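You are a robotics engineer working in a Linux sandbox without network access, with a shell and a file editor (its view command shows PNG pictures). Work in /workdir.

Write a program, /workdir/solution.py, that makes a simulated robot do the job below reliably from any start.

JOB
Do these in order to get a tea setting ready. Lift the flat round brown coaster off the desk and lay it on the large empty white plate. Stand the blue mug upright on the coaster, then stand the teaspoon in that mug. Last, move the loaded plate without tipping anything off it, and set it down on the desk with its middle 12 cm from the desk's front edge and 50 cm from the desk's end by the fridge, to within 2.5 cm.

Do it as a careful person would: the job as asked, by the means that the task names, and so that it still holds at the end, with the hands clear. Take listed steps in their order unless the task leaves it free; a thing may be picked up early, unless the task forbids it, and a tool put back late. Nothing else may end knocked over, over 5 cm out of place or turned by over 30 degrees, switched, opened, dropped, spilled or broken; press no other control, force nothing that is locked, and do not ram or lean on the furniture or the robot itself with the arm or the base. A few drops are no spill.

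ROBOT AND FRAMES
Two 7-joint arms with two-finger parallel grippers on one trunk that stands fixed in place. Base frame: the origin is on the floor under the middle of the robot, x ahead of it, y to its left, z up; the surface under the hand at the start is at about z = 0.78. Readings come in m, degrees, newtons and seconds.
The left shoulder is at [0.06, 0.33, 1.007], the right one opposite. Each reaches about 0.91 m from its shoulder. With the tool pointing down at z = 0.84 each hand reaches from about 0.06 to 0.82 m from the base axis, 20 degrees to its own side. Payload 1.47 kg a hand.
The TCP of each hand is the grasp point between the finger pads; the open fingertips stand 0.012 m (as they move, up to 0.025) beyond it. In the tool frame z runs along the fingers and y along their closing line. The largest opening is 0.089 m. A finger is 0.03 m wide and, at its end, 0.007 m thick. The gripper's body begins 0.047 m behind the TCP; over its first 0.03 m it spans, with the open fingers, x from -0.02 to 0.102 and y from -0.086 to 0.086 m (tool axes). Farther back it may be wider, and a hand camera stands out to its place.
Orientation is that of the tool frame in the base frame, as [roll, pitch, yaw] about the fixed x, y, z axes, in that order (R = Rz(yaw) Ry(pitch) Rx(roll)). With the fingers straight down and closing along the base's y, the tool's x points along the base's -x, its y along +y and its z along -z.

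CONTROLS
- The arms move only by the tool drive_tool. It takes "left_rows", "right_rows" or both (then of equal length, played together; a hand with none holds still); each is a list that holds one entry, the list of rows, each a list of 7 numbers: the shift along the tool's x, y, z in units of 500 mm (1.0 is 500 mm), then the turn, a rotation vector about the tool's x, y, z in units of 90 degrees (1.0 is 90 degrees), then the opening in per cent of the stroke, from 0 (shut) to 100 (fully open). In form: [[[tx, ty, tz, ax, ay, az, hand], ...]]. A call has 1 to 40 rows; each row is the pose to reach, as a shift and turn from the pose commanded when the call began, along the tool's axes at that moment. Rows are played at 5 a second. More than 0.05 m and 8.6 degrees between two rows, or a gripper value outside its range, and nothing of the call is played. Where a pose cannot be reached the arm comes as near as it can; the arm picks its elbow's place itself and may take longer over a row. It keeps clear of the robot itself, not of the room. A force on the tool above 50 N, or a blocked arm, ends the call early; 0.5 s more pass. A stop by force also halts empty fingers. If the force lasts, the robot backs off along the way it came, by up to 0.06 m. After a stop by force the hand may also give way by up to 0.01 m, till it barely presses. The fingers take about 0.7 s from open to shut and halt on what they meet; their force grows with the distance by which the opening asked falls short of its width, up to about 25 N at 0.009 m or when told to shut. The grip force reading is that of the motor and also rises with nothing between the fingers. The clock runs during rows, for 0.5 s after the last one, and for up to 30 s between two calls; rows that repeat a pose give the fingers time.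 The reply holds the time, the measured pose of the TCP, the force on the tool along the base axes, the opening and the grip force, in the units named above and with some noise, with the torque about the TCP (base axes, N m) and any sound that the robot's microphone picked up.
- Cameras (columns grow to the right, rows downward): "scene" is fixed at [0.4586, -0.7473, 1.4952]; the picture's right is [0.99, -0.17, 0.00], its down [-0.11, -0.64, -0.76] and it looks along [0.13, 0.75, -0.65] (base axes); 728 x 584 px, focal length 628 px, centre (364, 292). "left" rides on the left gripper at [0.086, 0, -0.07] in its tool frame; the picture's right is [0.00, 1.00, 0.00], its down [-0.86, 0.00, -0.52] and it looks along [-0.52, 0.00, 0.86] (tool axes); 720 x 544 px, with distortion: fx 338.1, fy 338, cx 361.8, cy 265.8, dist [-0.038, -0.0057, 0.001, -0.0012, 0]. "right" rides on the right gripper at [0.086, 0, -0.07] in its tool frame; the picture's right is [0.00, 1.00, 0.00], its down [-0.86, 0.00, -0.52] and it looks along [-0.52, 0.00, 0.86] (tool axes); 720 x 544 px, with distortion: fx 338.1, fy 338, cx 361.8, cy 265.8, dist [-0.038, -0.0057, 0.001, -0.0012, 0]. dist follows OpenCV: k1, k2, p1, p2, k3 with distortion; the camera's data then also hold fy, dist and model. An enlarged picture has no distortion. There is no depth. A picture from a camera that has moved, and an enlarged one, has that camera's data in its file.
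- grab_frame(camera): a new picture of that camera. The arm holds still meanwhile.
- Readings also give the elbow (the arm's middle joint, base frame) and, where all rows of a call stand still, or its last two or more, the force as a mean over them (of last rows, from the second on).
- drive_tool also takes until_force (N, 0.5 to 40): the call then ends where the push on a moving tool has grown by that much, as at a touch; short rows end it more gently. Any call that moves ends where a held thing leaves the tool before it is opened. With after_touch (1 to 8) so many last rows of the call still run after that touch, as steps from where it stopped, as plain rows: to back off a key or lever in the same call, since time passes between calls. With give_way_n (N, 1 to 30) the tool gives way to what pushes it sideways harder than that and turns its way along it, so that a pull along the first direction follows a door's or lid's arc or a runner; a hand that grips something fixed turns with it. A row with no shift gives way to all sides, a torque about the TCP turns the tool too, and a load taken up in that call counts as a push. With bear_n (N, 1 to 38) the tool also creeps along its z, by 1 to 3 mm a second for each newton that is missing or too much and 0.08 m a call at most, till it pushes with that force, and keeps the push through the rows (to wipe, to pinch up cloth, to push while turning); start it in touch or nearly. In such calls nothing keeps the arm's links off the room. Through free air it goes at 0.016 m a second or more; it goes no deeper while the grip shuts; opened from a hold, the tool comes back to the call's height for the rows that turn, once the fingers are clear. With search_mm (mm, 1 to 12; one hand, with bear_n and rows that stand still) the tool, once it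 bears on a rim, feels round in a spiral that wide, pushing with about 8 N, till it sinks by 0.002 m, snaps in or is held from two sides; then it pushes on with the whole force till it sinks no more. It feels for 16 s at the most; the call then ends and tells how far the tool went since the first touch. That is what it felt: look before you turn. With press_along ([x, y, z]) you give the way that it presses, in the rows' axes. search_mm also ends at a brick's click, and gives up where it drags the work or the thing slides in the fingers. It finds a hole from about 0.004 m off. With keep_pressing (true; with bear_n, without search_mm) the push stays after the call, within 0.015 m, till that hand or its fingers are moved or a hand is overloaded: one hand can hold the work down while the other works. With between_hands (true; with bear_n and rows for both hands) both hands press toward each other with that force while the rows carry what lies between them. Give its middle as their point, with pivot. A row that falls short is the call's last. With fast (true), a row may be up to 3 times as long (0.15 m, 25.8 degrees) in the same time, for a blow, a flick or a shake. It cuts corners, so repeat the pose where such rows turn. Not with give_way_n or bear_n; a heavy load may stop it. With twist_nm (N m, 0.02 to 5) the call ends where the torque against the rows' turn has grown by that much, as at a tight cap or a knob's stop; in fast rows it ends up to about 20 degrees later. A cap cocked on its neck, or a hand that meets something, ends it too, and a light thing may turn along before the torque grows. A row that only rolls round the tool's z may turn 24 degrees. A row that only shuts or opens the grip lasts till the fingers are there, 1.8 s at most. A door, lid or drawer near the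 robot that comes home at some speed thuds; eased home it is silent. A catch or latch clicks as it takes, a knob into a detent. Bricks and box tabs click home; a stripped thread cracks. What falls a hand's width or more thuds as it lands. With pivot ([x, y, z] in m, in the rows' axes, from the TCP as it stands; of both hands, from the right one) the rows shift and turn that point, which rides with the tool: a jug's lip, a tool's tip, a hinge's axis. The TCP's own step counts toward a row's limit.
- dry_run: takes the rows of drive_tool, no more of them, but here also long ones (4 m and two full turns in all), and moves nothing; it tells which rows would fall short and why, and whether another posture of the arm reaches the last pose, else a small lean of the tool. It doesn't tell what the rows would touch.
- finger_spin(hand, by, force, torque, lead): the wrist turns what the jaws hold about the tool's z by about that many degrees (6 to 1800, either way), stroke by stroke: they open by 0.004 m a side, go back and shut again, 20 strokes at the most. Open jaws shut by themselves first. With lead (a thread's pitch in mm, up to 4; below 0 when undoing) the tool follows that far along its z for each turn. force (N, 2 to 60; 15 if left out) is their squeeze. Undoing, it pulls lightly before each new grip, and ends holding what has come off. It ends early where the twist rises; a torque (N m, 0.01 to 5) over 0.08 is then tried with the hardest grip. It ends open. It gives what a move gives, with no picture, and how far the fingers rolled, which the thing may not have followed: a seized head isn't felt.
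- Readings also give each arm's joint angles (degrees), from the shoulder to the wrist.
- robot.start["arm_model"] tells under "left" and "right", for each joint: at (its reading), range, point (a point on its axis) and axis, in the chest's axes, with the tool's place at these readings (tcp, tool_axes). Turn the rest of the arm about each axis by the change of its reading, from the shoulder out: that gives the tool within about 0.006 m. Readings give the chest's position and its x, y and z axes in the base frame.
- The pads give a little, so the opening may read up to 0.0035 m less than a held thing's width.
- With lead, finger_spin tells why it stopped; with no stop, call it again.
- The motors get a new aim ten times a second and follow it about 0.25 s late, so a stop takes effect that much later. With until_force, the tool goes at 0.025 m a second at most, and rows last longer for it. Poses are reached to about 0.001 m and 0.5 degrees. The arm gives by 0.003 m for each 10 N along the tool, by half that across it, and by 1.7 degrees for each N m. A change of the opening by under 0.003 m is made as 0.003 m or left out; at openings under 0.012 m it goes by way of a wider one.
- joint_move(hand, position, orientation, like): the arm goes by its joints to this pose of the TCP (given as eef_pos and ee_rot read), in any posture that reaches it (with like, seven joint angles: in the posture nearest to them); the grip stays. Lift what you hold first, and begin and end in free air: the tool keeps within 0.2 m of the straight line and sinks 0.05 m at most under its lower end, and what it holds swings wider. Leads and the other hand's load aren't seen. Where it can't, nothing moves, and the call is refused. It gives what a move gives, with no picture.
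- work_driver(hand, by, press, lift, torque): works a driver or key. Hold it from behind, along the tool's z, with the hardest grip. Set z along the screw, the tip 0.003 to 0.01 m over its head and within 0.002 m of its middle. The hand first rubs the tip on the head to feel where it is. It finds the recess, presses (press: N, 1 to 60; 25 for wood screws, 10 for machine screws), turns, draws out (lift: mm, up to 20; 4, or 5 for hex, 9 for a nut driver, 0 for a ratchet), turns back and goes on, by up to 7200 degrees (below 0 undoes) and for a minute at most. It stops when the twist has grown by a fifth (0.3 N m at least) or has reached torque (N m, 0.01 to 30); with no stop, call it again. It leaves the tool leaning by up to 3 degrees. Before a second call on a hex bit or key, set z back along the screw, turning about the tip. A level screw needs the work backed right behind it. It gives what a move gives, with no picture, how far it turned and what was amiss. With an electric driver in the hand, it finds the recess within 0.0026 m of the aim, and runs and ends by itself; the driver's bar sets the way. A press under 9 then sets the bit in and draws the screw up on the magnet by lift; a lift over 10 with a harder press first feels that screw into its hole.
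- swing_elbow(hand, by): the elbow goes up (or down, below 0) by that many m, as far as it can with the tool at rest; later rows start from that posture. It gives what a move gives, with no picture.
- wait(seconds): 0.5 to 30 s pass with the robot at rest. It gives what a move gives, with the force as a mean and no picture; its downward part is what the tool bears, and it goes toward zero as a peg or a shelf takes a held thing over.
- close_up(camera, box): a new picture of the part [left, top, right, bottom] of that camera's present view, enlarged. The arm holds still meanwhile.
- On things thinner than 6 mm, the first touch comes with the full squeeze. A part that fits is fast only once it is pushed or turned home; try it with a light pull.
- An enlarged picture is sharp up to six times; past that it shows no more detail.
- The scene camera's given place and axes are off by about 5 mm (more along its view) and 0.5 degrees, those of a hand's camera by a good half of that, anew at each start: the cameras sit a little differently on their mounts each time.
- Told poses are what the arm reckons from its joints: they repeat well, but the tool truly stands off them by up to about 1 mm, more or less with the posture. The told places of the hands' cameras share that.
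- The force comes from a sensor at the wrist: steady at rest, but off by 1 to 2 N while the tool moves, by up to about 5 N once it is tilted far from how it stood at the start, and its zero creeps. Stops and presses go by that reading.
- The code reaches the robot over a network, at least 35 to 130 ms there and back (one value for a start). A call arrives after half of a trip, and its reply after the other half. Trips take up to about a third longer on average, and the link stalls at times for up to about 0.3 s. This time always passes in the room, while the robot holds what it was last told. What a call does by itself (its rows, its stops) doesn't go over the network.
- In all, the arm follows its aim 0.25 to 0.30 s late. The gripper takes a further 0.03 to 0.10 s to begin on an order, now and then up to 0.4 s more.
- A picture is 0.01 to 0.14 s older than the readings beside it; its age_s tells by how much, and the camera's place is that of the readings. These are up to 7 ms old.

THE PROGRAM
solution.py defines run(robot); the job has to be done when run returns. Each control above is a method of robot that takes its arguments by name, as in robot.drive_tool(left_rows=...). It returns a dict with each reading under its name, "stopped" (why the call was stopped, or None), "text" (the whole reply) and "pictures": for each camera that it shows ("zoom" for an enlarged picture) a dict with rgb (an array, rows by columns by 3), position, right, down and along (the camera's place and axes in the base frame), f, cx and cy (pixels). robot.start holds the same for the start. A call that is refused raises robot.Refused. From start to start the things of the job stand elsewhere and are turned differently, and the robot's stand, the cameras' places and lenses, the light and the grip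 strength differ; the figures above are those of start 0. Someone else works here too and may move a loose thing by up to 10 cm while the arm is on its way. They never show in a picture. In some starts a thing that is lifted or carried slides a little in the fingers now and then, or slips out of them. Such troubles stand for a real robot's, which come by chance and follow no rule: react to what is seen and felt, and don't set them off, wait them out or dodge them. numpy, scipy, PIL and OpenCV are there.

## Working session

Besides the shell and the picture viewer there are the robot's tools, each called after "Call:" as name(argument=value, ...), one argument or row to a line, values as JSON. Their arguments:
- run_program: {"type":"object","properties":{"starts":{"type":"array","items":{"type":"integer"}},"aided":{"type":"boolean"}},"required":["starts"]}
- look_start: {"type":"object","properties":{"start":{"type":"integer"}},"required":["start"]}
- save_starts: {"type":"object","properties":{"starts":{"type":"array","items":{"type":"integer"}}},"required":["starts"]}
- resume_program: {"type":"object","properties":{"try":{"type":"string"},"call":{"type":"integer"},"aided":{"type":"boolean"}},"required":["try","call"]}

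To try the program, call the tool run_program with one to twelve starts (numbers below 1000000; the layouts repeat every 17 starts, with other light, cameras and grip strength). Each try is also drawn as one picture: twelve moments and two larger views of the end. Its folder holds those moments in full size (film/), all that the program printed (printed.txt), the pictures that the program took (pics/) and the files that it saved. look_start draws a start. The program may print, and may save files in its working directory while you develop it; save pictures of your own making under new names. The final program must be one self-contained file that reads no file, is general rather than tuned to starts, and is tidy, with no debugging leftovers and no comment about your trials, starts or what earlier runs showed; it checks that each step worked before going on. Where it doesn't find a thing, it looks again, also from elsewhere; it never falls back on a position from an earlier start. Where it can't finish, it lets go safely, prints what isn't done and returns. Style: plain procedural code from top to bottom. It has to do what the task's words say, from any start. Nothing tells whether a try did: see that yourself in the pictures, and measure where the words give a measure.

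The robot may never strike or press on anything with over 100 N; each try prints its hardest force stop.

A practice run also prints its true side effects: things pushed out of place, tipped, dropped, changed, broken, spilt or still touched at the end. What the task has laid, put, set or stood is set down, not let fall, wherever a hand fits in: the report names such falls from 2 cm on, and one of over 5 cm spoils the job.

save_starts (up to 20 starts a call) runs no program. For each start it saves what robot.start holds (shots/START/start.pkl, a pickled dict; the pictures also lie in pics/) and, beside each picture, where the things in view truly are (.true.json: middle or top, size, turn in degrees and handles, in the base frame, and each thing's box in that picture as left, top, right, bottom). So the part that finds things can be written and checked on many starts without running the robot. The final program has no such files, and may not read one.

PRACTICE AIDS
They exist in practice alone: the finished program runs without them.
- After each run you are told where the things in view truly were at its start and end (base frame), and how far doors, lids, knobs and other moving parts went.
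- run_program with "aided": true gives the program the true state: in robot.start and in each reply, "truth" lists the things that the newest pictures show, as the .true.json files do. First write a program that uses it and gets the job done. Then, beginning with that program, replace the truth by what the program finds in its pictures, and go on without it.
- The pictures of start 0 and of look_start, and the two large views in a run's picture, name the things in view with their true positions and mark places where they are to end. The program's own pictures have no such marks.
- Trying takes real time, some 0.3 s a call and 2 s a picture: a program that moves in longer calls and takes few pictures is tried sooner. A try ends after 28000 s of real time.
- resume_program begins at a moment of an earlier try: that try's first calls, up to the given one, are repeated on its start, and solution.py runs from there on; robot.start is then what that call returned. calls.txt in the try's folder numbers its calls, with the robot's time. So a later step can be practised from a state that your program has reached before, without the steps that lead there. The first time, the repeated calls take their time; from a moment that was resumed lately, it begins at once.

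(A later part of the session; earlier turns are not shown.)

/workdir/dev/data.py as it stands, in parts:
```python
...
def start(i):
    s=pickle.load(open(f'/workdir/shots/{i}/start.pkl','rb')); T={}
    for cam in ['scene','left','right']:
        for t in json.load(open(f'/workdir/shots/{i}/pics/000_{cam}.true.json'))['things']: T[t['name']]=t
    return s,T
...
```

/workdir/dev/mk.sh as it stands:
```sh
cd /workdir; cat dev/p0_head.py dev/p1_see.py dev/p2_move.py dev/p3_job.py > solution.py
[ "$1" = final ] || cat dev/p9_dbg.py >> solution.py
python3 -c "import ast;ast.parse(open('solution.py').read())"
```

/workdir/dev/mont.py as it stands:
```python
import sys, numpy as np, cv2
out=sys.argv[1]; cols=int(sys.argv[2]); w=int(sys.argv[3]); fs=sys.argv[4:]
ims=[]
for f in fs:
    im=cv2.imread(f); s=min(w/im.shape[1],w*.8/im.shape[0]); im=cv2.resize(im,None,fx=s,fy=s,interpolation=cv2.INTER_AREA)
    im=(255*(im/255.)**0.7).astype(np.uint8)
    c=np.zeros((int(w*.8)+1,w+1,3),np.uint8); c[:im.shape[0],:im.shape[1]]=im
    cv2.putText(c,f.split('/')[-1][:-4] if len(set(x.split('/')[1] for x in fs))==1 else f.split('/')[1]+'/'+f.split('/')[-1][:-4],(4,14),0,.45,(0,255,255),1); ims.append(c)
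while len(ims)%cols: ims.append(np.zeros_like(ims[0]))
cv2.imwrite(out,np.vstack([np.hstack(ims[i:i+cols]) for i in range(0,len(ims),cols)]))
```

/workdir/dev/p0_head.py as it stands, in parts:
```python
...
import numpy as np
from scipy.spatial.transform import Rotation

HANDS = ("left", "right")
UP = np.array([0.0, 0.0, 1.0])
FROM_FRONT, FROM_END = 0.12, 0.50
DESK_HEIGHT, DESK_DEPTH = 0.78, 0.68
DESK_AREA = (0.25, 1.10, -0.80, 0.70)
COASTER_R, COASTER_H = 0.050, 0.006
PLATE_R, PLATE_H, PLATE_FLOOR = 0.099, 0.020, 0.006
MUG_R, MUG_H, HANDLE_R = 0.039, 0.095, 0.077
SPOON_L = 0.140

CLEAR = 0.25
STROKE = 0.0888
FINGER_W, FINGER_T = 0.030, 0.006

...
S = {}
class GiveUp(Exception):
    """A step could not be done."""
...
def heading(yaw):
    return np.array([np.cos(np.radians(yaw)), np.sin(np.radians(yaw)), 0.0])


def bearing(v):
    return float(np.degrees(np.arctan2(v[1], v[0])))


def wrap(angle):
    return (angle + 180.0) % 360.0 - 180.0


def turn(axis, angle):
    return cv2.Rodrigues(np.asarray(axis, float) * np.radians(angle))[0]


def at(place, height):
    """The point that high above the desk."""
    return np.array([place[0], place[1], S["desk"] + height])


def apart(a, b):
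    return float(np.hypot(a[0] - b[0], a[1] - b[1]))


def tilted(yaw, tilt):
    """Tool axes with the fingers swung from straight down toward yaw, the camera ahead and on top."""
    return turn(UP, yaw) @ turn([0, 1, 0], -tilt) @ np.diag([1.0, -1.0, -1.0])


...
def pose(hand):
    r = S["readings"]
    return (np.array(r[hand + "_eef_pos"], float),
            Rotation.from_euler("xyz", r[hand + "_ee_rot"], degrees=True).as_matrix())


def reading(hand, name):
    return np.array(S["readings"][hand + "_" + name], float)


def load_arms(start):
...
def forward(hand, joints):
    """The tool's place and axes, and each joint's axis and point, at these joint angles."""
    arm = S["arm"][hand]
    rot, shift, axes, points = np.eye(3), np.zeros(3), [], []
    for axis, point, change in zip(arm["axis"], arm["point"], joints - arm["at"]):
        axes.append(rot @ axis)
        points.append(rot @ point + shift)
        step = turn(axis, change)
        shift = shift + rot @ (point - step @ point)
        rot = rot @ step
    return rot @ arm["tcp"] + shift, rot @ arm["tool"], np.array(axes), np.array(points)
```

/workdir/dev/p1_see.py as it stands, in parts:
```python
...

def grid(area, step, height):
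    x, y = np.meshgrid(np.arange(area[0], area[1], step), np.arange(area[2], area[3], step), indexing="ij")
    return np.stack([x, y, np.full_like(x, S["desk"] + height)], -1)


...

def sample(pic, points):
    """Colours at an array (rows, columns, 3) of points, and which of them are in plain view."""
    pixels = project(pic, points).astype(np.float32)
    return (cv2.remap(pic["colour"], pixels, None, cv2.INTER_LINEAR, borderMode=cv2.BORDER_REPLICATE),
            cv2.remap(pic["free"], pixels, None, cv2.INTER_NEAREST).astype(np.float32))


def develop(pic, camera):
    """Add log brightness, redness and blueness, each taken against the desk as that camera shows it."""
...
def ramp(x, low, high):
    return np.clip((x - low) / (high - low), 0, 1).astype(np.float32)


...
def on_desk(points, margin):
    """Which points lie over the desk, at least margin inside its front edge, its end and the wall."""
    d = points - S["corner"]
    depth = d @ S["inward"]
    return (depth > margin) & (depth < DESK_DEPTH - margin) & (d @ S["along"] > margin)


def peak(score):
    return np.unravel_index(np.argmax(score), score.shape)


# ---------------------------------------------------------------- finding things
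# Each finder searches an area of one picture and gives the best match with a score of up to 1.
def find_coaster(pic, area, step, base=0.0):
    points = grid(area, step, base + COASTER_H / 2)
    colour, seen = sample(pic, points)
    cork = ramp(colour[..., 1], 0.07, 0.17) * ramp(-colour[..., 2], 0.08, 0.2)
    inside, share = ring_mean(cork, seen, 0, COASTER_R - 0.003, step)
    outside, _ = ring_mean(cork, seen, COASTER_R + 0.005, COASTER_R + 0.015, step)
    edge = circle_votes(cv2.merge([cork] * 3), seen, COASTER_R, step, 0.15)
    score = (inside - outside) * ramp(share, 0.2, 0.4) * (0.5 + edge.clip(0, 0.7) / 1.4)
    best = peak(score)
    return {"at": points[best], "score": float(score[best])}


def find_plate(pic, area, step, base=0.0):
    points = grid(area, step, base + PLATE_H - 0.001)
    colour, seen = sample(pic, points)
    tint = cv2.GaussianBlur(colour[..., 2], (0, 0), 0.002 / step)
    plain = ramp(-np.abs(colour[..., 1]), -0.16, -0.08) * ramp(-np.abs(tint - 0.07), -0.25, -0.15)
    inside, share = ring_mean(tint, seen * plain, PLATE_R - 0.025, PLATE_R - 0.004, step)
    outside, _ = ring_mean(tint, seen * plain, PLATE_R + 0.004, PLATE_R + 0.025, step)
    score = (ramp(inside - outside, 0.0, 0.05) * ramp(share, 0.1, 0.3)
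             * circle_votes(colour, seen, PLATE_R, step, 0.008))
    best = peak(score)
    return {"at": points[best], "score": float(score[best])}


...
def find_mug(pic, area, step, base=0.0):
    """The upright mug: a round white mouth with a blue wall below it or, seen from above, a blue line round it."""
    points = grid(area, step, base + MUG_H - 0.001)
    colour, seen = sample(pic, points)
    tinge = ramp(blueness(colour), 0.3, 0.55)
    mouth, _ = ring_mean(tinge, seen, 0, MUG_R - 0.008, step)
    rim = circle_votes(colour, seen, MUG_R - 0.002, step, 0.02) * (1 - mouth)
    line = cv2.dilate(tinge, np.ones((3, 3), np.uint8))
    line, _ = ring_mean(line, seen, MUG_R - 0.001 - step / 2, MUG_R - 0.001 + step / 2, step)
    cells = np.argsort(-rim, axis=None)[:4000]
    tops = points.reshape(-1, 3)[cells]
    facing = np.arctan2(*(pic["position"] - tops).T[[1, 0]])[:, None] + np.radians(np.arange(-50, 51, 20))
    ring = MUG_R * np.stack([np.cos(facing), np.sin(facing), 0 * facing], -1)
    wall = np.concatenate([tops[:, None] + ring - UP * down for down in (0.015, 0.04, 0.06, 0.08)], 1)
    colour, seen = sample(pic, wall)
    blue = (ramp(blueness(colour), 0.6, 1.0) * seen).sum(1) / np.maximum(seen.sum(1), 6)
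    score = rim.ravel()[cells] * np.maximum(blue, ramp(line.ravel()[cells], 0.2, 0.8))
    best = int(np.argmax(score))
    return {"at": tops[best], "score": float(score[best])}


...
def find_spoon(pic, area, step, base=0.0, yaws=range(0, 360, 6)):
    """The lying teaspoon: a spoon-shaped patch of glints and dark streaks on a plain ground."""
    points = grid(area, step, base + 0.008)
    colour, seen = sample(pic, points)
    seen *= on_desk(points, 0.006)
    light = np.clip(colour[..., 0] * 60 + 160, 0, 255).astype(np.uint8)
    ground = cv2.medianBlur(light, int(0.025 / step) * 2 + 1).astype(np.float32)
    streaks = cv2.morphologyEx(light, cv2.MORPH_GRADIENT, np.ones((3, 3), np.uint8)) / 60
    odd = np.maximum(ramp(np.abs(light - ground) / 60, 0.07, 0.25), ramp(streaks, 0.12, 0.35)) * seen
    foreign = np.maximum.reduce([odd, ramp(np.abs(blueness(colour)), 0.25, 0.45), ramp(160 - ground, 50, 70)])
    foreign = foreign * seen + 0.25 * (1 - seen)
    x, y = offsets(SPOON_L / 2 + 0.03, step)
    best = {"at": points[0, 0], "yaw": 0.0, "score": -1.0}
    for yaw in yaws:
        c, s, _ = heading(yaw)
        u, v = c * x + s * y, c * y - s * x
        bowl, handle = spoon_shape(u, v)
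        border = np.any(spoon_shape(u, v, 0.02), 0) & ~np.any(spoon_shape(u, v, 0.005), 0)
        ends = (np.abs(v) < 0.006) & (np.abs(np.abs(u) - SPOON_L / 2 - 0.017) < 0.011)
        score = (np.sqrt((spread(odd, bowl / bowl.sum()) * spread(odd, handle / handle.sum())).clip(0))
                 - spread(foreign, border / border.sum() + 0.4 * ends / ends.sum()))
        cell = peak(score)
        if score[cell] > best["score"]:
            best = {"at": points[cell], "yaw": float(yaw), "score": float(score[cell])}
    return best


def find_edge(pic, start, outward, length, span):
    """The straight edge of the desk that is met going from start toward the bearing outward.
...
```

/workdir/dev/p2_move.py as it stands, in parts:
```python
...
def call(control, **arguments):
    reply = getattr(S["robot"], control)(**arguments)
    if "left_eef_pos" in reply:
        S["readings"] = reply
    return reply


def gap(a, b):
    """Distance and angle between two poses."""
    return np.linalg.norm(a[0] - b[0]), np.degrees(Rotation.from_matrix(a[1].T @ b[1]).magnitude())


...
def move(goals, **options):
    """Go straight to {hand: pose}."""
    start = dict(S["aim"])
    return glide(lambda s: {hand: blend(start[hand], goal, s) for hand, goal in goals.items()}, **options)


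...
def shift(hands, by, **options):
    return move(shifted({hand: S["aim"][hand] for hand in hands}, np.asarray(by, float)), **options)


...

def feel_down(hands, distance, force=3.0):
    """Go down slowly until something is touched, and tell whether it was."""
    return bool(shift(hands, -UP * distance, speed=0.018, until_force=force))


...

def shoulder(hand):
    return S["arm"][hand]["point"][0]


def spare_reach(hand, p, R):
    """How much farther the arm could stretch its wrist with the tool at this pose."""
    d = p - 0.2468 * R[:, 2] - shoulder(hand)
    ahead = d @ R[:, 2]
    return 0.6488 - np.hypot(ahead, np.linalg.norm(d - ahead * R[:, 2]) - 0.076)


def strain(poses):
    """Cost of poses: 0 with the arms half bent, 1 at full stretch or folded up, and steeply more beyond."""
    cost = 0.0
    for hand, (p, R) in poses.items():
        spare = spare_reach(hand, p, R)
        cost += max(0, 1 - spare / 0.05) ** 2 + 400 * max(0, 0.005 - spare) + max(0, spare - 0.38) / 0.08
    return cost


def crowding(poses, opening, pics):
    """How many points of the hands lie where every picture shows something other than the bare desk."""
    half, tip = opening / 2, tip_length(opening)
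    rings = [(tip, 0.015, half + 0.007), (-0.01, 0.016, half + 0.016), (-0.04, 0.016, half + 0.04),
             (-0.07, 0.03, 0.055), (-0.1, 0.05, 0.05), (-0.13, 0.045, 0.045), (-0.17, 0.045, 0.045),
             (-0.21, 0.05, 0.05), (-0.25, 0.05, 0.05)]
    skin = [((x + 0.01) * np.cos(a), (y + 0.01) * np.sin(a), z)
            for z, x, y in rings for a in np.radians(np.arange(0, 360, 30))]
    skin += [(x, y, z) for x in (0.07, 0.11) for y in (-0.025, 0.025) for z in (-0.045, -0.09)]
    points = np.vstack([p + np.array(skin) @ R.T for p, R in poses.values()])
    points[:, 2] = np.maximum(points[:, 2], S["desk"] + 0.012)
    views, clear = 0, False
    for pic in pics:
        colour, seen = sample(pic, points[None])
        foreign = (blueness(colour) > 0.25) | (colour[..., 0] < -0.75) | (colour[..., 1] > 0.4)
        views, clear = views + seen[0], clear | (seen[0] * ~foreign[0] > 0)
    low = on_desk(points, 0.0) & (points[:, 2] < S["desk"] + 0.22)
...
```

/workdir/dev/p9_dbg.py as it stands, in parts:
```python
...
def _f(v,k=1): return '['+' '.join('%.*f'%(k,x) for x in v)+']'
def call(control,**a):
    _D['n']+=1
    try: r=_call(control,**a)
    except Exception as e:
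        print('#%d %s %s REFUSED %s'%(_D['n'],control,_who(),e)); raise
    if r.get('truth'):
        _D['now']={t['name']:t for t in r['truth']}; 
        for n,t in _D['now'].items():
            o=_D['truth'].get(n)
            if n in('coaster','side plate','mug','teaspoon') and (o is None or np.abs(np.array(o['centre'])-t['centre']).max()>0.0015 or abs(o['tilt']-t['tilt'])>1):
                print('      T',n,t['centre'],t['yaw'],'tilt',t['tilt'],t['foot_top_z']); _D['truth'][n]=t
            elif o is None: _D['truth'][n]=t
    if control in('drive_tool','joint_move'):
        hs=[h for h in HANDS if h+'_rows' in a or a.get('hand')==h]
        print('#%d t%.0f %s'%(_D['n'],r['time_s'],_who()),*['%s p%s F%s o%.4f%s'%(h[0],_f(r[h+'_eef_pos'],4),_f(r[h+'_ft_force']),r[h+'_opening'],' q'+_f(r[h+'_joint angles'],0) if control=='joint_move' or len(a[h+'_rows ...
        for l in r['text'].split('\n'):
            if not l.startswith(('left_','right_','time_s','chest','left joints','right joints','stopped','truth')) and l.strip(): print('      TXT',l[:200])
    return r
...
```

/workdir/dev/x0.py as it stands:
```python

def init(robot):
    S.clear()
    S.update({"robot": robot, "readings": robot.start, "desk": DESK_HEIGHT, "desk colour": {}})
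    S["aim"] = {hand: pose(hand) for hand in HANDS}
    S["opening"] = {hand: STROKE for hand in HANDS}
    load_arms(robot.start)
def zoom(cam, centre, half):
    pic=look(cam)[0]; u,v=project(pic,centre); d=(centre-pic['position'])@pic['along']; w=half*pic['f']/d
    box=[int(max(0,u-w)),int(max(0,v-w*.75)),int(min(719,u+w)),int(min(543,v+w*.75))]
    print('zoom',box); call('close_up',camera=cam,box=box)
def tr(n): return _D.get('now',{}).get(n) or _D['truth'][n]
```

```bash
cd /workdir; sed -n '/^#147/,/^#190/p' runs/009_start0/printed.txt | cut -c1-200 | head -50; python3 - <<'EOF'
import pickle,numpy as np
d=pickle.load(open('runs/009_start0/dbg.pkl','rb'))
print(d['arm_model']['left']['range']); print(d['arm_model']['right']['range'])
EOF
python3 dev/mont.py dev/m.png 2 720 $(ls runs/009_start0/pics/*.png | tail -5) $(ls runs/009_start0/pics/*right.png | sed -n 14p)
```

```text
#147 joint_move swing:467<stand_spoon:870 REFUSED it found no way there; nothing moved
      T teaspoon [0.53, -0.06, 0.994] -150.0 tilt 97 [0.923, 1.064]
#148 t204 swing:470<stand_spoon:870 r p[0.5243 -0.0633 1.0576] F[-0.5 2.0 0.0] o0.0092 q[-33 -31 63 137 151 22 -128] 
   see mug stand_spoon:871<run:959 r #149 NONE
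      T teaspoon [0.609, -0.015, 0.974] -153.0 tilt 96 [0.904, 1.044]
#150 t206 stand_spoon:873<run:959 r p[0.6027 -0.0186 1.0385] F[-0.2 1.9 0.0] o0.0092 
      T teaspoon [0.609, -0.015, 0.952] -153.0 tilt 97 [0.882, 1.022]
#151 t208 stand_spoon:874<run:959 r p[0.6025 -0.0190 1.0156] F[-0.4 2.1 0.2] o0.0092 
      T teaspoon [0.608, -0.015, 0.869] -156.0 tilt 95 [0.799, 0.939]
#152 t214 feel_down:448<stand_spoon:876 r p[0.6025 -0.0183 0.9299] F[0.0 2.2 0.8] o0.0087 q[-82 -39 110 126 170 38 -136] STOP stopped in row 31 (right hand): the force on the tool changed by as much a
      T teaspoon [0.589, -0.033, 0.863] 49.0 tilt 69 [0.794, 0.932]
#153 t216 grip:443<stand_spoon:879 r p[0.6025 -0.0183 0.9299] F[-0.3 2.0 0.5] o0.0400 
      T teaspoon [0.585, -0.037, 0.86] 48.0 tilt 64 [0.793, 0.927]
#154 t218 stand_spoon:880<run:959 r p[0.5333 -0.0584 0.9597] F[-0.2 2.0 0.5] o0.0400 
#156 t220 rise:460<travel:477 r p[0.5331 -0.0580 1.0299] F[-0.2 1.9 0.4] o0.0400 
#157 t224 swing:467<travel:483 r p[0.4198 -0.3600 1.1198] F[0.1 1.1 0.1] o0.0400 q[-5 -42 -1 136 2 61 -6] 
#158 t225 travel:484<park:500 r p[0.4199 -0.3599 1.1198] F[0.2 1.0 0.0] o0.0888 
   see plate search:594<move_plate:907 lrs #161 [0.592 -0.026] 0.84 err [-2 -1]
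   choose choose_plate_hold (-40, 20)
#162 t228 swing:467<travel:483 l p[0.6419 0.1115 1.0296] F[0.1 -0.5 -1.1] o0.0888 q[-15 43 30 65 34 89 -15] 
#163 t230 swing:467<travel:483 r p[0.4648 -0.0983 1.0290] F[-0.1 1.6 -0.2] o0.0888 q[36 -24 5 156 46 -10 52] 
#164 t232 travel:484<move_plate:915 l p[0.6418 0.1120 0.9149] F[-0.3 -0.6 -0.3] o0.0269 r p[0.4642 -0.0985 0.9154] F[0.0 1.7 0.4] o0.0269 
   see plate move_plate:916<run:960 lr #166 [0.769 0.208] 0.75 err [175 233]
#167 t234 rise:460<travel:477 l p[0.6411 0.1121 1.0307] F[-0.2 -0.5 -0.7] o0.0269 r p[0.4651 -0.0988 1.0303] F[-0.1 1.6 0.0] o0.0269 
#168 t236 swing:467<travel:483 r p[0.4199 -0.3606 1.1202] F[0.1 0.8 -0.1] o0.0269 q[-5 -42 -1 136 2 61 -6] 
#169 t239 swing:467<travel:483 l p[0.4198 0.3602 1.1200] F[-0.1 -0.4 -0.7] o0.0269 q[-5 -42 -1 136 2 61 -7] 
#170 t240 travel:484<park:500 l p[0.4199 0.3603 1.1201] F[-0.1 -0.5 -0.5] o0.0885 r p[0.4203 -0.3599 1.1197] F[0.3 0.9 -0.1] o0.0888 
   see plate search:594<move_plate:907 lrs #173 [0.592 -0.026] 0.82 err [-2 -1]
   choose choose_plate_hold (-40, 20)
#174 t243 swing:467<travel:483 l p[0.6417 0.1114 1.0305] F[-0.2 -0.7 -0.7] o0.0885 q[-16 42 30 65 34 88 -15] 
#175 t245 swing:467<travel:483 r p[0.4646 -0.0996 1.0293] F[0.0 1.4 0.2] o0.0888 q[35 -24 5 157 44 -10 54] 
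#176 t247 travel:484<move_plate:915 l p[0.6418 0.1125 0.9148] F[-0.3 -0.7 -0.5] o0.0269 r p[0.4648 -0.0994 0.9153] F[-0.2 1.8 0.3] o0.0272 
   see plate move_plate:916<run:960 lr #178 [0.768 0.209] 0.75 err [174 234]
#179 t249 rise:460<travel:477 l p[0.6418 0.1117 1.0307] F[-0.2 -0.8 -0.6] o0.0269 r p[0.4652 -0.0996 1.0304] F[0.0 1.3 -0.1] o0.0272 
#180 t252 swing:467<travel:483 r p[0.4205 -0.3595 1.1194] F[0.2 1.1 0.0] o0.0272 q[-5 -42 -1 137 2 61 -6] 
#181 t254 swing:467<travel:483 l p[0.4200 0.3605 1.1205] F[0.0 -0.7 -0.3] o0.0269 q[-5 -42 -1 136 2 61 -7] 
#182 t257 travel:484<park:500 l p[0.4201 0.3602 1.1202] F[-0.1 -0.5 -0.5] o0.0885 r p[0.4201 -0.3602 1.1194] F[0.3 1.0 0.0] o0.0888 
   see plate search:594<move_plate:907 lrs #185 [0.592 -0.026] 0.83 err [-2 -1]
   choose choose_plate_hold (-40, 20)
#186 t260 swing:467<travel:483 l p[0.6418 0.1122 1.0291] F[-0.4 -0.6 -1.0] o0.0885 q[-15 43 30 65 34 89 -15] 
#187 t262 swing:467<travel:483 r p[0.4653 -0.0995 1.0299] F[-0.1 1.2 0.6] o0.0888 q[36 -24 5 156 46 -10 52] 
#188 t263 travel:484<move_plate:915 l p[0.6417 0.1129 0.9151] F[-0.2 -0.8 -0.4] o0.0263 r p[0.4643 -0.0990 0.9151] F[-0.3 1.8 0.3] o0.0269 
   see plate move_plate:916<run:960 lr #190 [0.769 0.209] 0.77 err [175 234]
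#191 t265 rise:460<travel:477 l p[0.6416 0.1118 1.0305] F[-0.4 -0.7 -0.6] o0.0263 r p[0.4645 -0.0990 1.0308] F[-0.1 1.7 0.0] o0.0269 
#192 t268 swing:467<travel:483 r p[0.4189 -0.3606 1.1207] F[0.1 0.9 -0.2] o0.0269 q[-5 -43 -1 136 2 61 -7] 
#193 t270 swing:467<travel:483 l p[0.4194 0.3600 1.1198] F[0.1 -0.5 -0.4] o0.0263 q[-5 -42 -1 136 2 61 -6] 
#194 t272 travel:484<park:500 l p[0.4196 0.3600 1.1197] F[0.0 -0.5 -0.5] o0.0885 r p[0.4204 -0.3600 1.1198] F[0.2 0.9 0.0] o0.0888 
   see plate search:594<move_plate:907 lrs #197 [0.592 -0.026] 0.82 err [-2 -1]
   choose choose_plate_hold (-40, 20)
#198 t274 swing:467<travel:483 l p[0.6417 0.1117 1.0296] F[-0.1 -0.6 -1.0] o0.0885 q[-15 43 30 65 34 89 -15] 
[[-175.0, 175.0], [-116.0, 118.0], [-175.0, 175.0], [-3.0, 181.0], [-175.0, 175.0], [-95.0, 178.0], [-175.0, 175.0]]
[[-175.0, 175.0], [-116.0, 118.0], [-175.0, 175.0], [-3.0, 181.0], [-175.0, 175.0], [-95.0, 178.0], [-175.0, 175.0]]
```

View /workdir/dev/m.png

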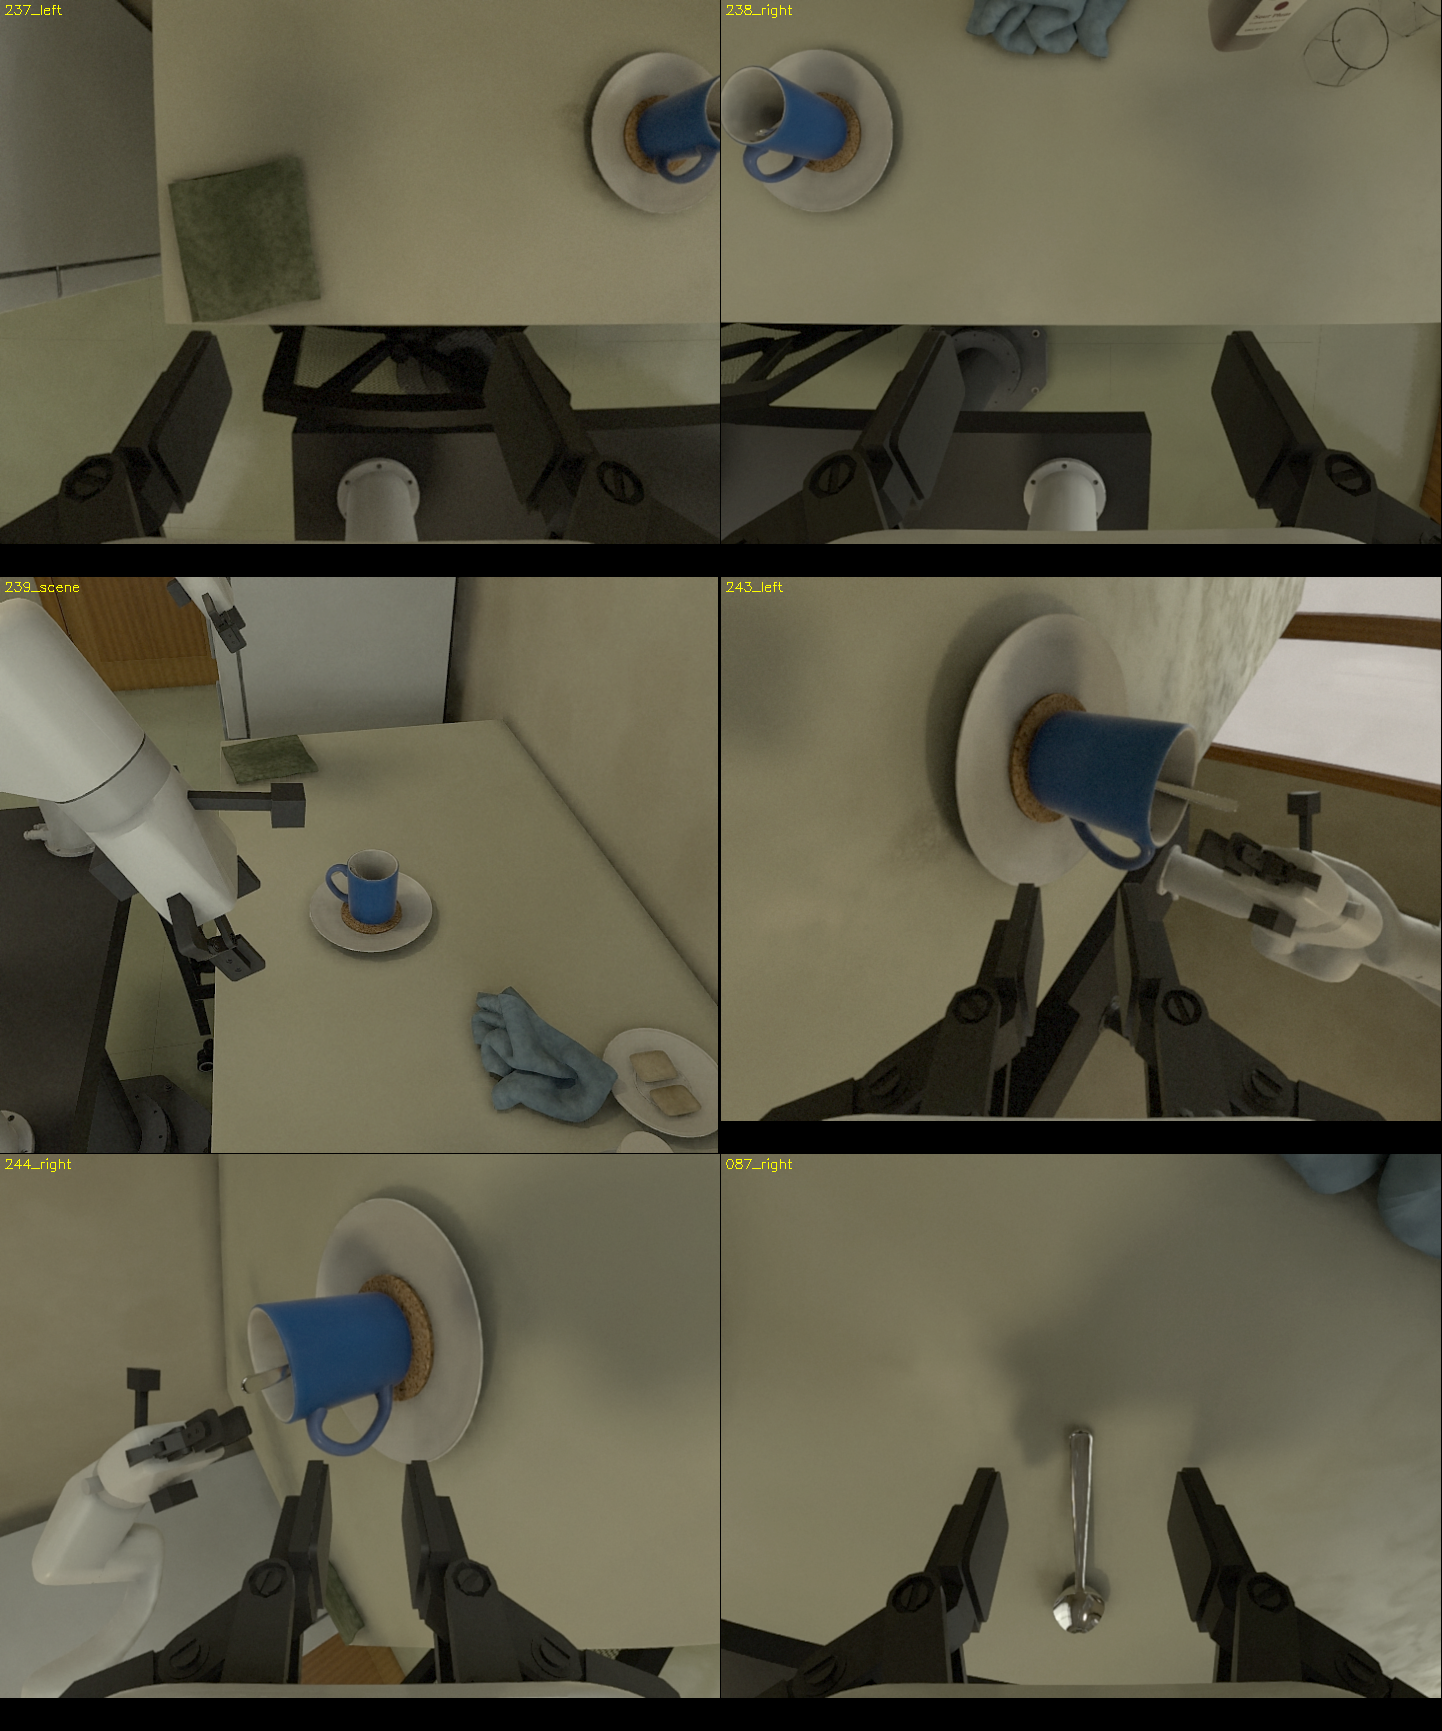

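```bash
cd /workdir; mkdir -p dev/old; cp dev/p*.py dev/old/; python3 - <<'EOF'
s=open('/workdir/dev/p0_head.py').read()
s=s.replace("from scipy.spatial.transform import Rotation","from scipy.optimize import least_squares\nfrom scipy.spatial.transform import Rotation")
s=s.replace("DESK_AREA = (0.25, 1.10, -0.80, 0.70)","WORK_AREA = (0.28, 1.06, -0.72, 0.66)")
s=s.replace("SPOON_L = 0.140\n","MUG_BASE = PLATE_FLOOR + COASTER_H\nSPOON_L = 0.140\n")
s=s.replace("CLEAR = 0.25\n","CLEAR, HOVER, CARRY = 0.25, 0.125, 0.035\n")
s=s.replace("FINGER_W, FINGER_T = 0.030, 0.006","FINGER_W = 0.030")
s=s.rstrip('\n')+'''


def shoulder(hand):
    return S["arm"][hand]["point"][0]


def side_of(hand):
    return 1 if hand == "left" else -1


def other(hand):
    return HANDS[hand == "left"]


def posture(hand, p, R):
    """Joint angles that reach a pose with the elbow up and the wrist as little wound as can be."""
    arm, outward = S["arm"][hand], bearing(p - shoulder(hand))
    roll = np.clip(wrap(outward - 90 - bearing(R[:, 1]) + 180), -160, 160)
    rest = np.array([outward * arm["axis"][0][2], 5, 0, 110, 0, 60, roll])

    def misfit(joints):
        tcp, tool = forward(hand, joints)[:2]
        return np.r_[100 * (tcp - p), 20 * (tool - R).ravel(), (joints - rest) * (0, 0, 0.01, 0, 0.002, 0, 0)]

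    return least_squares(misfit, rest, bounds=(arm["range"] + (12, -12)).T, max_nfev=40).x


def spare_reach(hand, p, R):
    """How much farther the arm could stretch its wrist with the tool at this pose."""
    d = p - 0.2468 * R[:, 2] - shoulder(hand)
    ahead = d @ R[:, 2]
    return 0.6488 - np.hypot(ahead, np.linalg.norm(d - ahead * R[:, 2]) - 0.076)


'''
s=s.replace("wrap(outward - 90 - bearing(R[:, 1]) + 180)","wrap(outward - 90 - bearing(R[:, 1]))")
open('/workdir/dev/p0_head.py','w').write(s)

s=open('/workdir/dev/p1_see.py').read()
a=s.index('def grid('); b=s.index('def sample(')
s=s[:a]+'''def grid(area, step, height, pad=0.0):
    x, y = np.meshgrid(np.arange(area[0] - pad, area[1] + pad, step),
                       np.arange(area[2] - pad, area[3] + pad, step), indexing="ij")
    return np.stack([x, y, np.full_like(x, S["desk"] + height)], -1)


'''+s[b:]
a=s.index('def peak('); b=s.index('# ---------------------------------------------------------------- finding things')
s=s[:a]+'''def within(points, area):
    x, y = points[..., 0], points[..., 1]
    return (x >= area[0]) & (x <= area[1]) & (y >= area[2]) & (y <= area[3]) & on_desk(points, 0.0)


def peak(points, score):
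    best = np.unravel_index(np.argmax(score), score.shape)
    return {"at": points[best], "score": float(score[best])}


'''+s[b:]
s=s.replace("grid(area, step, base + COASTER_H / 2)","grid(area, step, base + COASTER_H / 2, COASTER_R + 0.02)")
s=s.replace("grid(area, step, base + PLATE_H - 0.001)","grid(area, step, base + PLATE_H - 0.001, PLATE_R + 0.03)")
s=s.replace("grid(area, step, base + MUG_H - 0.001)","grid(area, step, base + MUG_H, MUG_R + 0.01)")
s=s.replace("grid(area, step, base + 0.008)","grid(area, step, base + 0.007, SPOON_L / 2 + 0.03)")
s=s.replace('''    best = peak(score)
    return {"at": points[best], "score": float(score[best])}
''','''    return peak(points, score * within(points, area))
''')
s=s.replace("(1 - mouth)\n","(1 - mouth) * within(points, area)\n")
s=s.replace('''    score = rim.ravel()[cells] * np.maximum(blue, ramp(line.ravel()[cells], 0.2, 0.8))
    best = int(np.argmax(score))
    return {"at": tops[best], "score": float(score[best])}
''','''    return peak(tops, rim.ravel()[cells] * np.maximum(blue, ramp(line.ravel()[cells], 0.2, 0.8)))
''')
s=s.replace('''    best = {"at": points[0, 0], "yaw": 0.0, "score": -1.0}
    for yaw in yaws:''','''    wanted, hits = within(points, area), []
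    for yaw in yaws:''')
s=s.replace('''        cell = peak(score)
        if score[cell] > best["score"]:
            best = {"at": points[cell], "yaw": float(yaw), "score": float(score[cell])}
    return best
''','''        hits.append(dict(peak(points, score * wanted), yaw=float(yaw)))
    return max(hits, key=lambda hit: hit["score"])
''')
open('/workdir/dev/p1_see.py','w').write(s)

s=open('/workdir/dev/p2_move.py').read()
s=s[:s.index('def feel_down')]+'''def creep(goals, force=5.0, **options):
    """Go slowly to {hand: pose}; a touch on the way ends it."""
    return move(goals, speed=0.025, until_force=force, **options)


def feel_down(hands, distance, force=3.0):
    """Go down slowly until something is touched, and tell whether it was."""
    return bool(shift(hands, -UP * distance, speed=0.018, until_force=force))


def holds(hand):
    """Whether the shut fingers have something between them."""
    return S["opening"][hand] == 0 and reading(hand, "opening") > 0.0015


def rise(hands):
    """Go straight up, clear of everything on the desk; a stretched arm draws back as it needs to."""
    for _ in range(3):
        goals = {}
        for hand in hands:
            p, R = S["aim"][hand]
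            if p[2] < S["desk"] + CLEAR - 0.015:
                p = at(p, CLEAR)
                goals[hand] = (p + heading(bearing(shoulder(hand) - p)) * max(0, 0.02 - spare_reach(hand, p, R)), R)
        if not goals:
            return
        move(goals, speed=0.15)
    raise GiveUp("a hand does not come free")


def swing(hand, p, R):
    """Go to a pose high over the desk by the joints, or by rows where the joints find no way."""
    try:
        stopped = call("joint_move", hand=hand, position=p.tolist(), like=posture(hand, p, R).tolist(),
                       orientation=Rotation.from_matrix(R).as_euler("xyz", degrees=True).tolist())["stopped"]
    except S["robot"].Refused:
        return move({hand: (p, R)})
    S["aim"][hand] = pose(hand) if stopped else (p, R)
    return stopped


def travel(goals, opening):
    """Bring the empty hands from above to {hand: pose}, no lower than HOVER. Gives the trouble, or None."""
    rise(goals)
    order = list(goals)
    if len(order) == 2 and goals["right"][0][1] < S["aim"]["right"][0][1]:
        order.reverse()
    for hand in order:
        p, R = goals[hand]
        swing(hand, at(p, max(CLEAR, p[2] - S["desk"])), R)
    return move(goals, speed=0.15, opening=opening, rest=1)


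# ---------------------------------------------------------------- looking

# Places from which a parked hand's camera sees the desk: ahead, to its own side, tilt, and lean toward the middle.
LOOKOUTS = ((0.42, 0.38, 40, 18), (0.55, 0.25, 45, 0), (0.42, 0.36, 22, 0), (0.58, 0.40, 20, 10))


def park(hands, lookout=LOOKOUTS[0]):
    ahead, aside, tilt, lean = lookout
    goals = {hand: (at((ahead, aside * side_of(hand)), 0.34), turn(heading(0), -side_of(hand) * lean) @ tilted(0, tilt))
             for hand in hands}
    goals = {hand: goal for hand, goal in goals.items() if np.dot(gap(goal, S["aim"][hand]), (1, 0.002)) > 0.01}
    if goals:
        travel(goals, STROKE)


def look(*cameras):
    return [develop(call("grab_frame", camera=camera)["pictures"][camera], camera) for camera in cameras]


def survey(lookout=LOOKOUTS[0]):
    park(HANDS, lookout)
    S["views"] = look("left", "right", "scene")


def spot(name, pics, near=None, reach=0.05, **options):
    """Where the pictures show that thing, within reach of near or anywhere on the desk; None if nowhere."""
    finder, needed = {"coaster": (find_coaster, 0.5), "plate": (find_plate, 0.4),
                      "mug": (find_mug, 0.28), "teaspoon": (find_spoon, 0.4)}[name]
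    if near is None:
        area, step = WORK_AREA, 0.0025
    else:
        area, step = (near[0] - reach, near[0] + reach, near[1] - reach, near[1] + reach), 0.0012
    hits = [dict(finder(pic, area, step, **options), camera=pic["position"]) for pic in pics]
    hits = [hit for hit in hits if hit["score"] > needed]
    if not hits:
        return None
    hits = max(([hit for hit in hits if apart(hit["at"], one["at"]) < 0.04] for one in hits),
               key=lambda agreeing: sum(hit["score"] ** 2 for hit in agreeing))
    weights = [hit["score"] ** 2 / (0.05 + np.linalg.norm(hit["camera"] - hit["at"]) ** 2) ** 2 for hit in hits]
    return dict(hits[np.argmax(weights)], at=np.average([hit["at"] for hit in hits], 0, weights))


def search(name, **options):
    """Find a thing in the last survey, else look for it from the other lookouts."""
    for lookout in (None, *LOOKOUTS[1:]):
        if lookout:
            survey(lookout)
        found = spot(name, S["views"], **options)
        if found:
            return spot(name, S["views"], found["at"], 0.04, **options) or found
    raise GiveUp("the " + name + " is not to be seen")


def measure_desk():
    """Find the desk's front edge and its end by the fridge, and from them the plate's goal."""
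    for lookout in ((0.42, 0.36, 25, 0), (0.48, 0.45, 15, 0), (0.54, 0.30, 30, -10)):
        park(["left"], lookout)
        pic, = look("left")
        front = find_edge(pic, (0.6, 0.2), 180, 0.4, 0.3)
        end = find_edge(pic, front["at"] - 0.27 * heading(front["yaw"]), front["yaw"] - 90, 0.7, 0.17)
        if min(front["score"], end["score"]) > 0.3 and abs(wrap(front["yaw"] - end["yaw"] - 90)) < 4:
            break
    else:
        raise GiveUp("the desk's edges are not to be seen")
    S["inward"], S["along"] = -heading(front["yaw"]), heading(front["yaw"] + 90)
    S["corner"] = front["at"] + S["along"] * ((end["at"] - front["at"]) @ S["along"])
    S["goal"] = S["corner"] + FROM_FRONT * S["inward"] + FROM_END * S["along"]


'''
open('/workdir/dev/p2_move.py','w').write(s)
s=open('/workdir/dev/p9_dbg.py').read()
s=s.replace("""' q'+_f(r[h+'_joint angles'],0) if control=='joint_move' or len(a[h+'_rows'][0])>14 else ''""","""' q'+_f(r[h+'_joint angles'],0)""")
s=s.replace("if not l.startswith(('left_',","if not l.startswith(('stops so far','left_',")
s=s.replace("    return r\ndef develop","        for h in hs:\n            if r[h+'_elbow'][2]<1.05: print('      LOW ELBOW',h,r[h+'_elbow'])\n    return r\ndef develop")
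open('/workdir/dev/p9_dbg.py','w').write(s)
EOF
cat > dev/p3_job.py <<'EOF'
def run(robot): pass
EOF
cat > dev/x3.py <<'EOF'
def _run(robot):
    init(robot)
    for camera, pic in robot.start["pictures"].items(): develop(pic, camera)
    measure_desk(); survey()
    for n in ('coaster','plate','mug','teaspoon'):
        try: search(n)
        except GiveUp as e: print(e)
EOF
sh dev/mk.sh; cat dev/x0.py dev/x3.py >> solution.py
cat > dev/t8.py <<'EOF'
import time
for f in('p0_head','p1_see','data'): exec(open(f'dev/{f}.py').read())
np.set_printoptions(precision=3,suppress=True,linewidth=200)
s,T=start(0); S.update({'readings':s,'desk':0.78}); load_arms(s)
for h,p,R in [('right',(0.568,-0.274,1.03),tilted(21,0)),('right',(0.568,-0.274,1.03),tilted(120,0)),('right',(0.568,-0.274,1.03),tilted(-175,0)),('right',(0.568,-0.274,1.03),tilted(-160,0)),('left',(0.82,0.119,1.03),tilted(2,60))]+[('right',(x,y,0.9),tilted(bearing((x-.06,y+.33))+d,75)) for x,y in((0.43,-0.1),(0.45,0.11),(0.6,0),(0.8,0)) for d in (0,20,40,60)]:
    t=time.time(); q=posture(h,np.array(p),R); f=forward(h,q); print(h,p,q.round(),np.linalg.norm(f[0]-p).round(4),np.abs(f[1]-R).max().round(3),'%.2f'%(time.time()-t),'spare %.2f'%spare_reach(h,np.array(p),R))
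EOF
python3 dev/t8.py
```

```text
right (0.568, -0.274, 1.03) [  6.   6.   0.  99.   0.  75. -15.] 0.0 0.0 0.01 spare 0.14
right (0.568, -0.274, 1.03) [   6.    6.    0.   99.    0.   75. -114.] 0.0 0.0 0.01 spare 0.14
right (0.568, -0.274, 1.03) [ -60.   22.   79.   98.  -22.   78. -163.] 0.0004 0.001 0.01 spare 0.14
right (0.568, -0.274, 1.03) [ 37.   8. -33.  99.   4.  75. 163.] 0.0004 0.002 0.01 spare 0.14
left (0.82, 0.119, 1.03) [ 16.  35.  -2.  80. -68.  15.  77.] 0.0 0.0 0.03 spare 0.10
right (0.43, -0.1, 0.9) [ 32.  23.  -0. 167.  -0. -83.   0.] 0.0064 0.033 0.02 spare 0.44
right (0.43, -0.1, 0.9) [ 116.  -67. -110.  169.  -17.  -50.  -68.] 0.0011 0.001 0.03 spare 0.46
right (0.43, -0.1, 0.9) [   7.   -1.   -0.  154.  106.   66. -153.] 0.0 0.0 0.01 spare 0.42
right (0.43, -0.1, 0.9) [   1.   10.    0.  140.   82.   77. -150.] 0.0 0.0 0.01 spare 0.34
right (0.45, 0.11, 0.9) [ 48.  34.   0. 138.  -0. -67.   0.] 0.0 0.0 0.01 spare 0.30
right (0.45, 0.11, 0.9) [ 28.  37.   5. 132. -38. -64.   5.] 0.0002 0.0 0.04 spare 0.31
right (0.45, 0.11, 0.9) [  32.   20.    1.  126.  111.   58. -147.] 0.0 0.0 0.02 spare 0.28
right (0.45, 0.11, 0.9) [  26.   29.    1.  112.   87.   73. -139.] 0.0 0.0 0.02 spare 0.21
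right (0.6, 0, 0.9) [ 31.  38.   0. 129.  -0. -62.   0.] 0.0 0.0 0.01 spare 0.26
right (0.6, 0, 0.9) [  4.  41.  15. 123. -38. -56.   3.] 0.0004 0.001 0.04 spare 0.26
right (0.6, 0, 0.9) [  17.   26.    1.  116.  110.   56. -144.] 0.0 0.0 0.02 spare 0.23
right (0.6, 0, 0.9) [  11.   36.    1.  101.   87.   71. -135.] 0.0 0.0 0.02 spare 0.17
right (0.8, 0, 0.9) [ 24.  59.   0.  82.  -0. -37.   0.] 0.0 0.0 0.01 spare 0.08
right (0.8, 0, 0.9) [  4.  68.  14.  64. -63. -32.  34.] 0.0002 0.0 0.05 spare 0.09
right (0.8, 0, 0.9) [  13.   56.    3.   67.   98.   47. -122.] 0.0 0.0 0.03 spare 0.06
right (0.8, 0, 0.9) [   9.   84.    4.   21.   74.   71. -100.] 0.0011 0.003 0.04 spare -0.00
```

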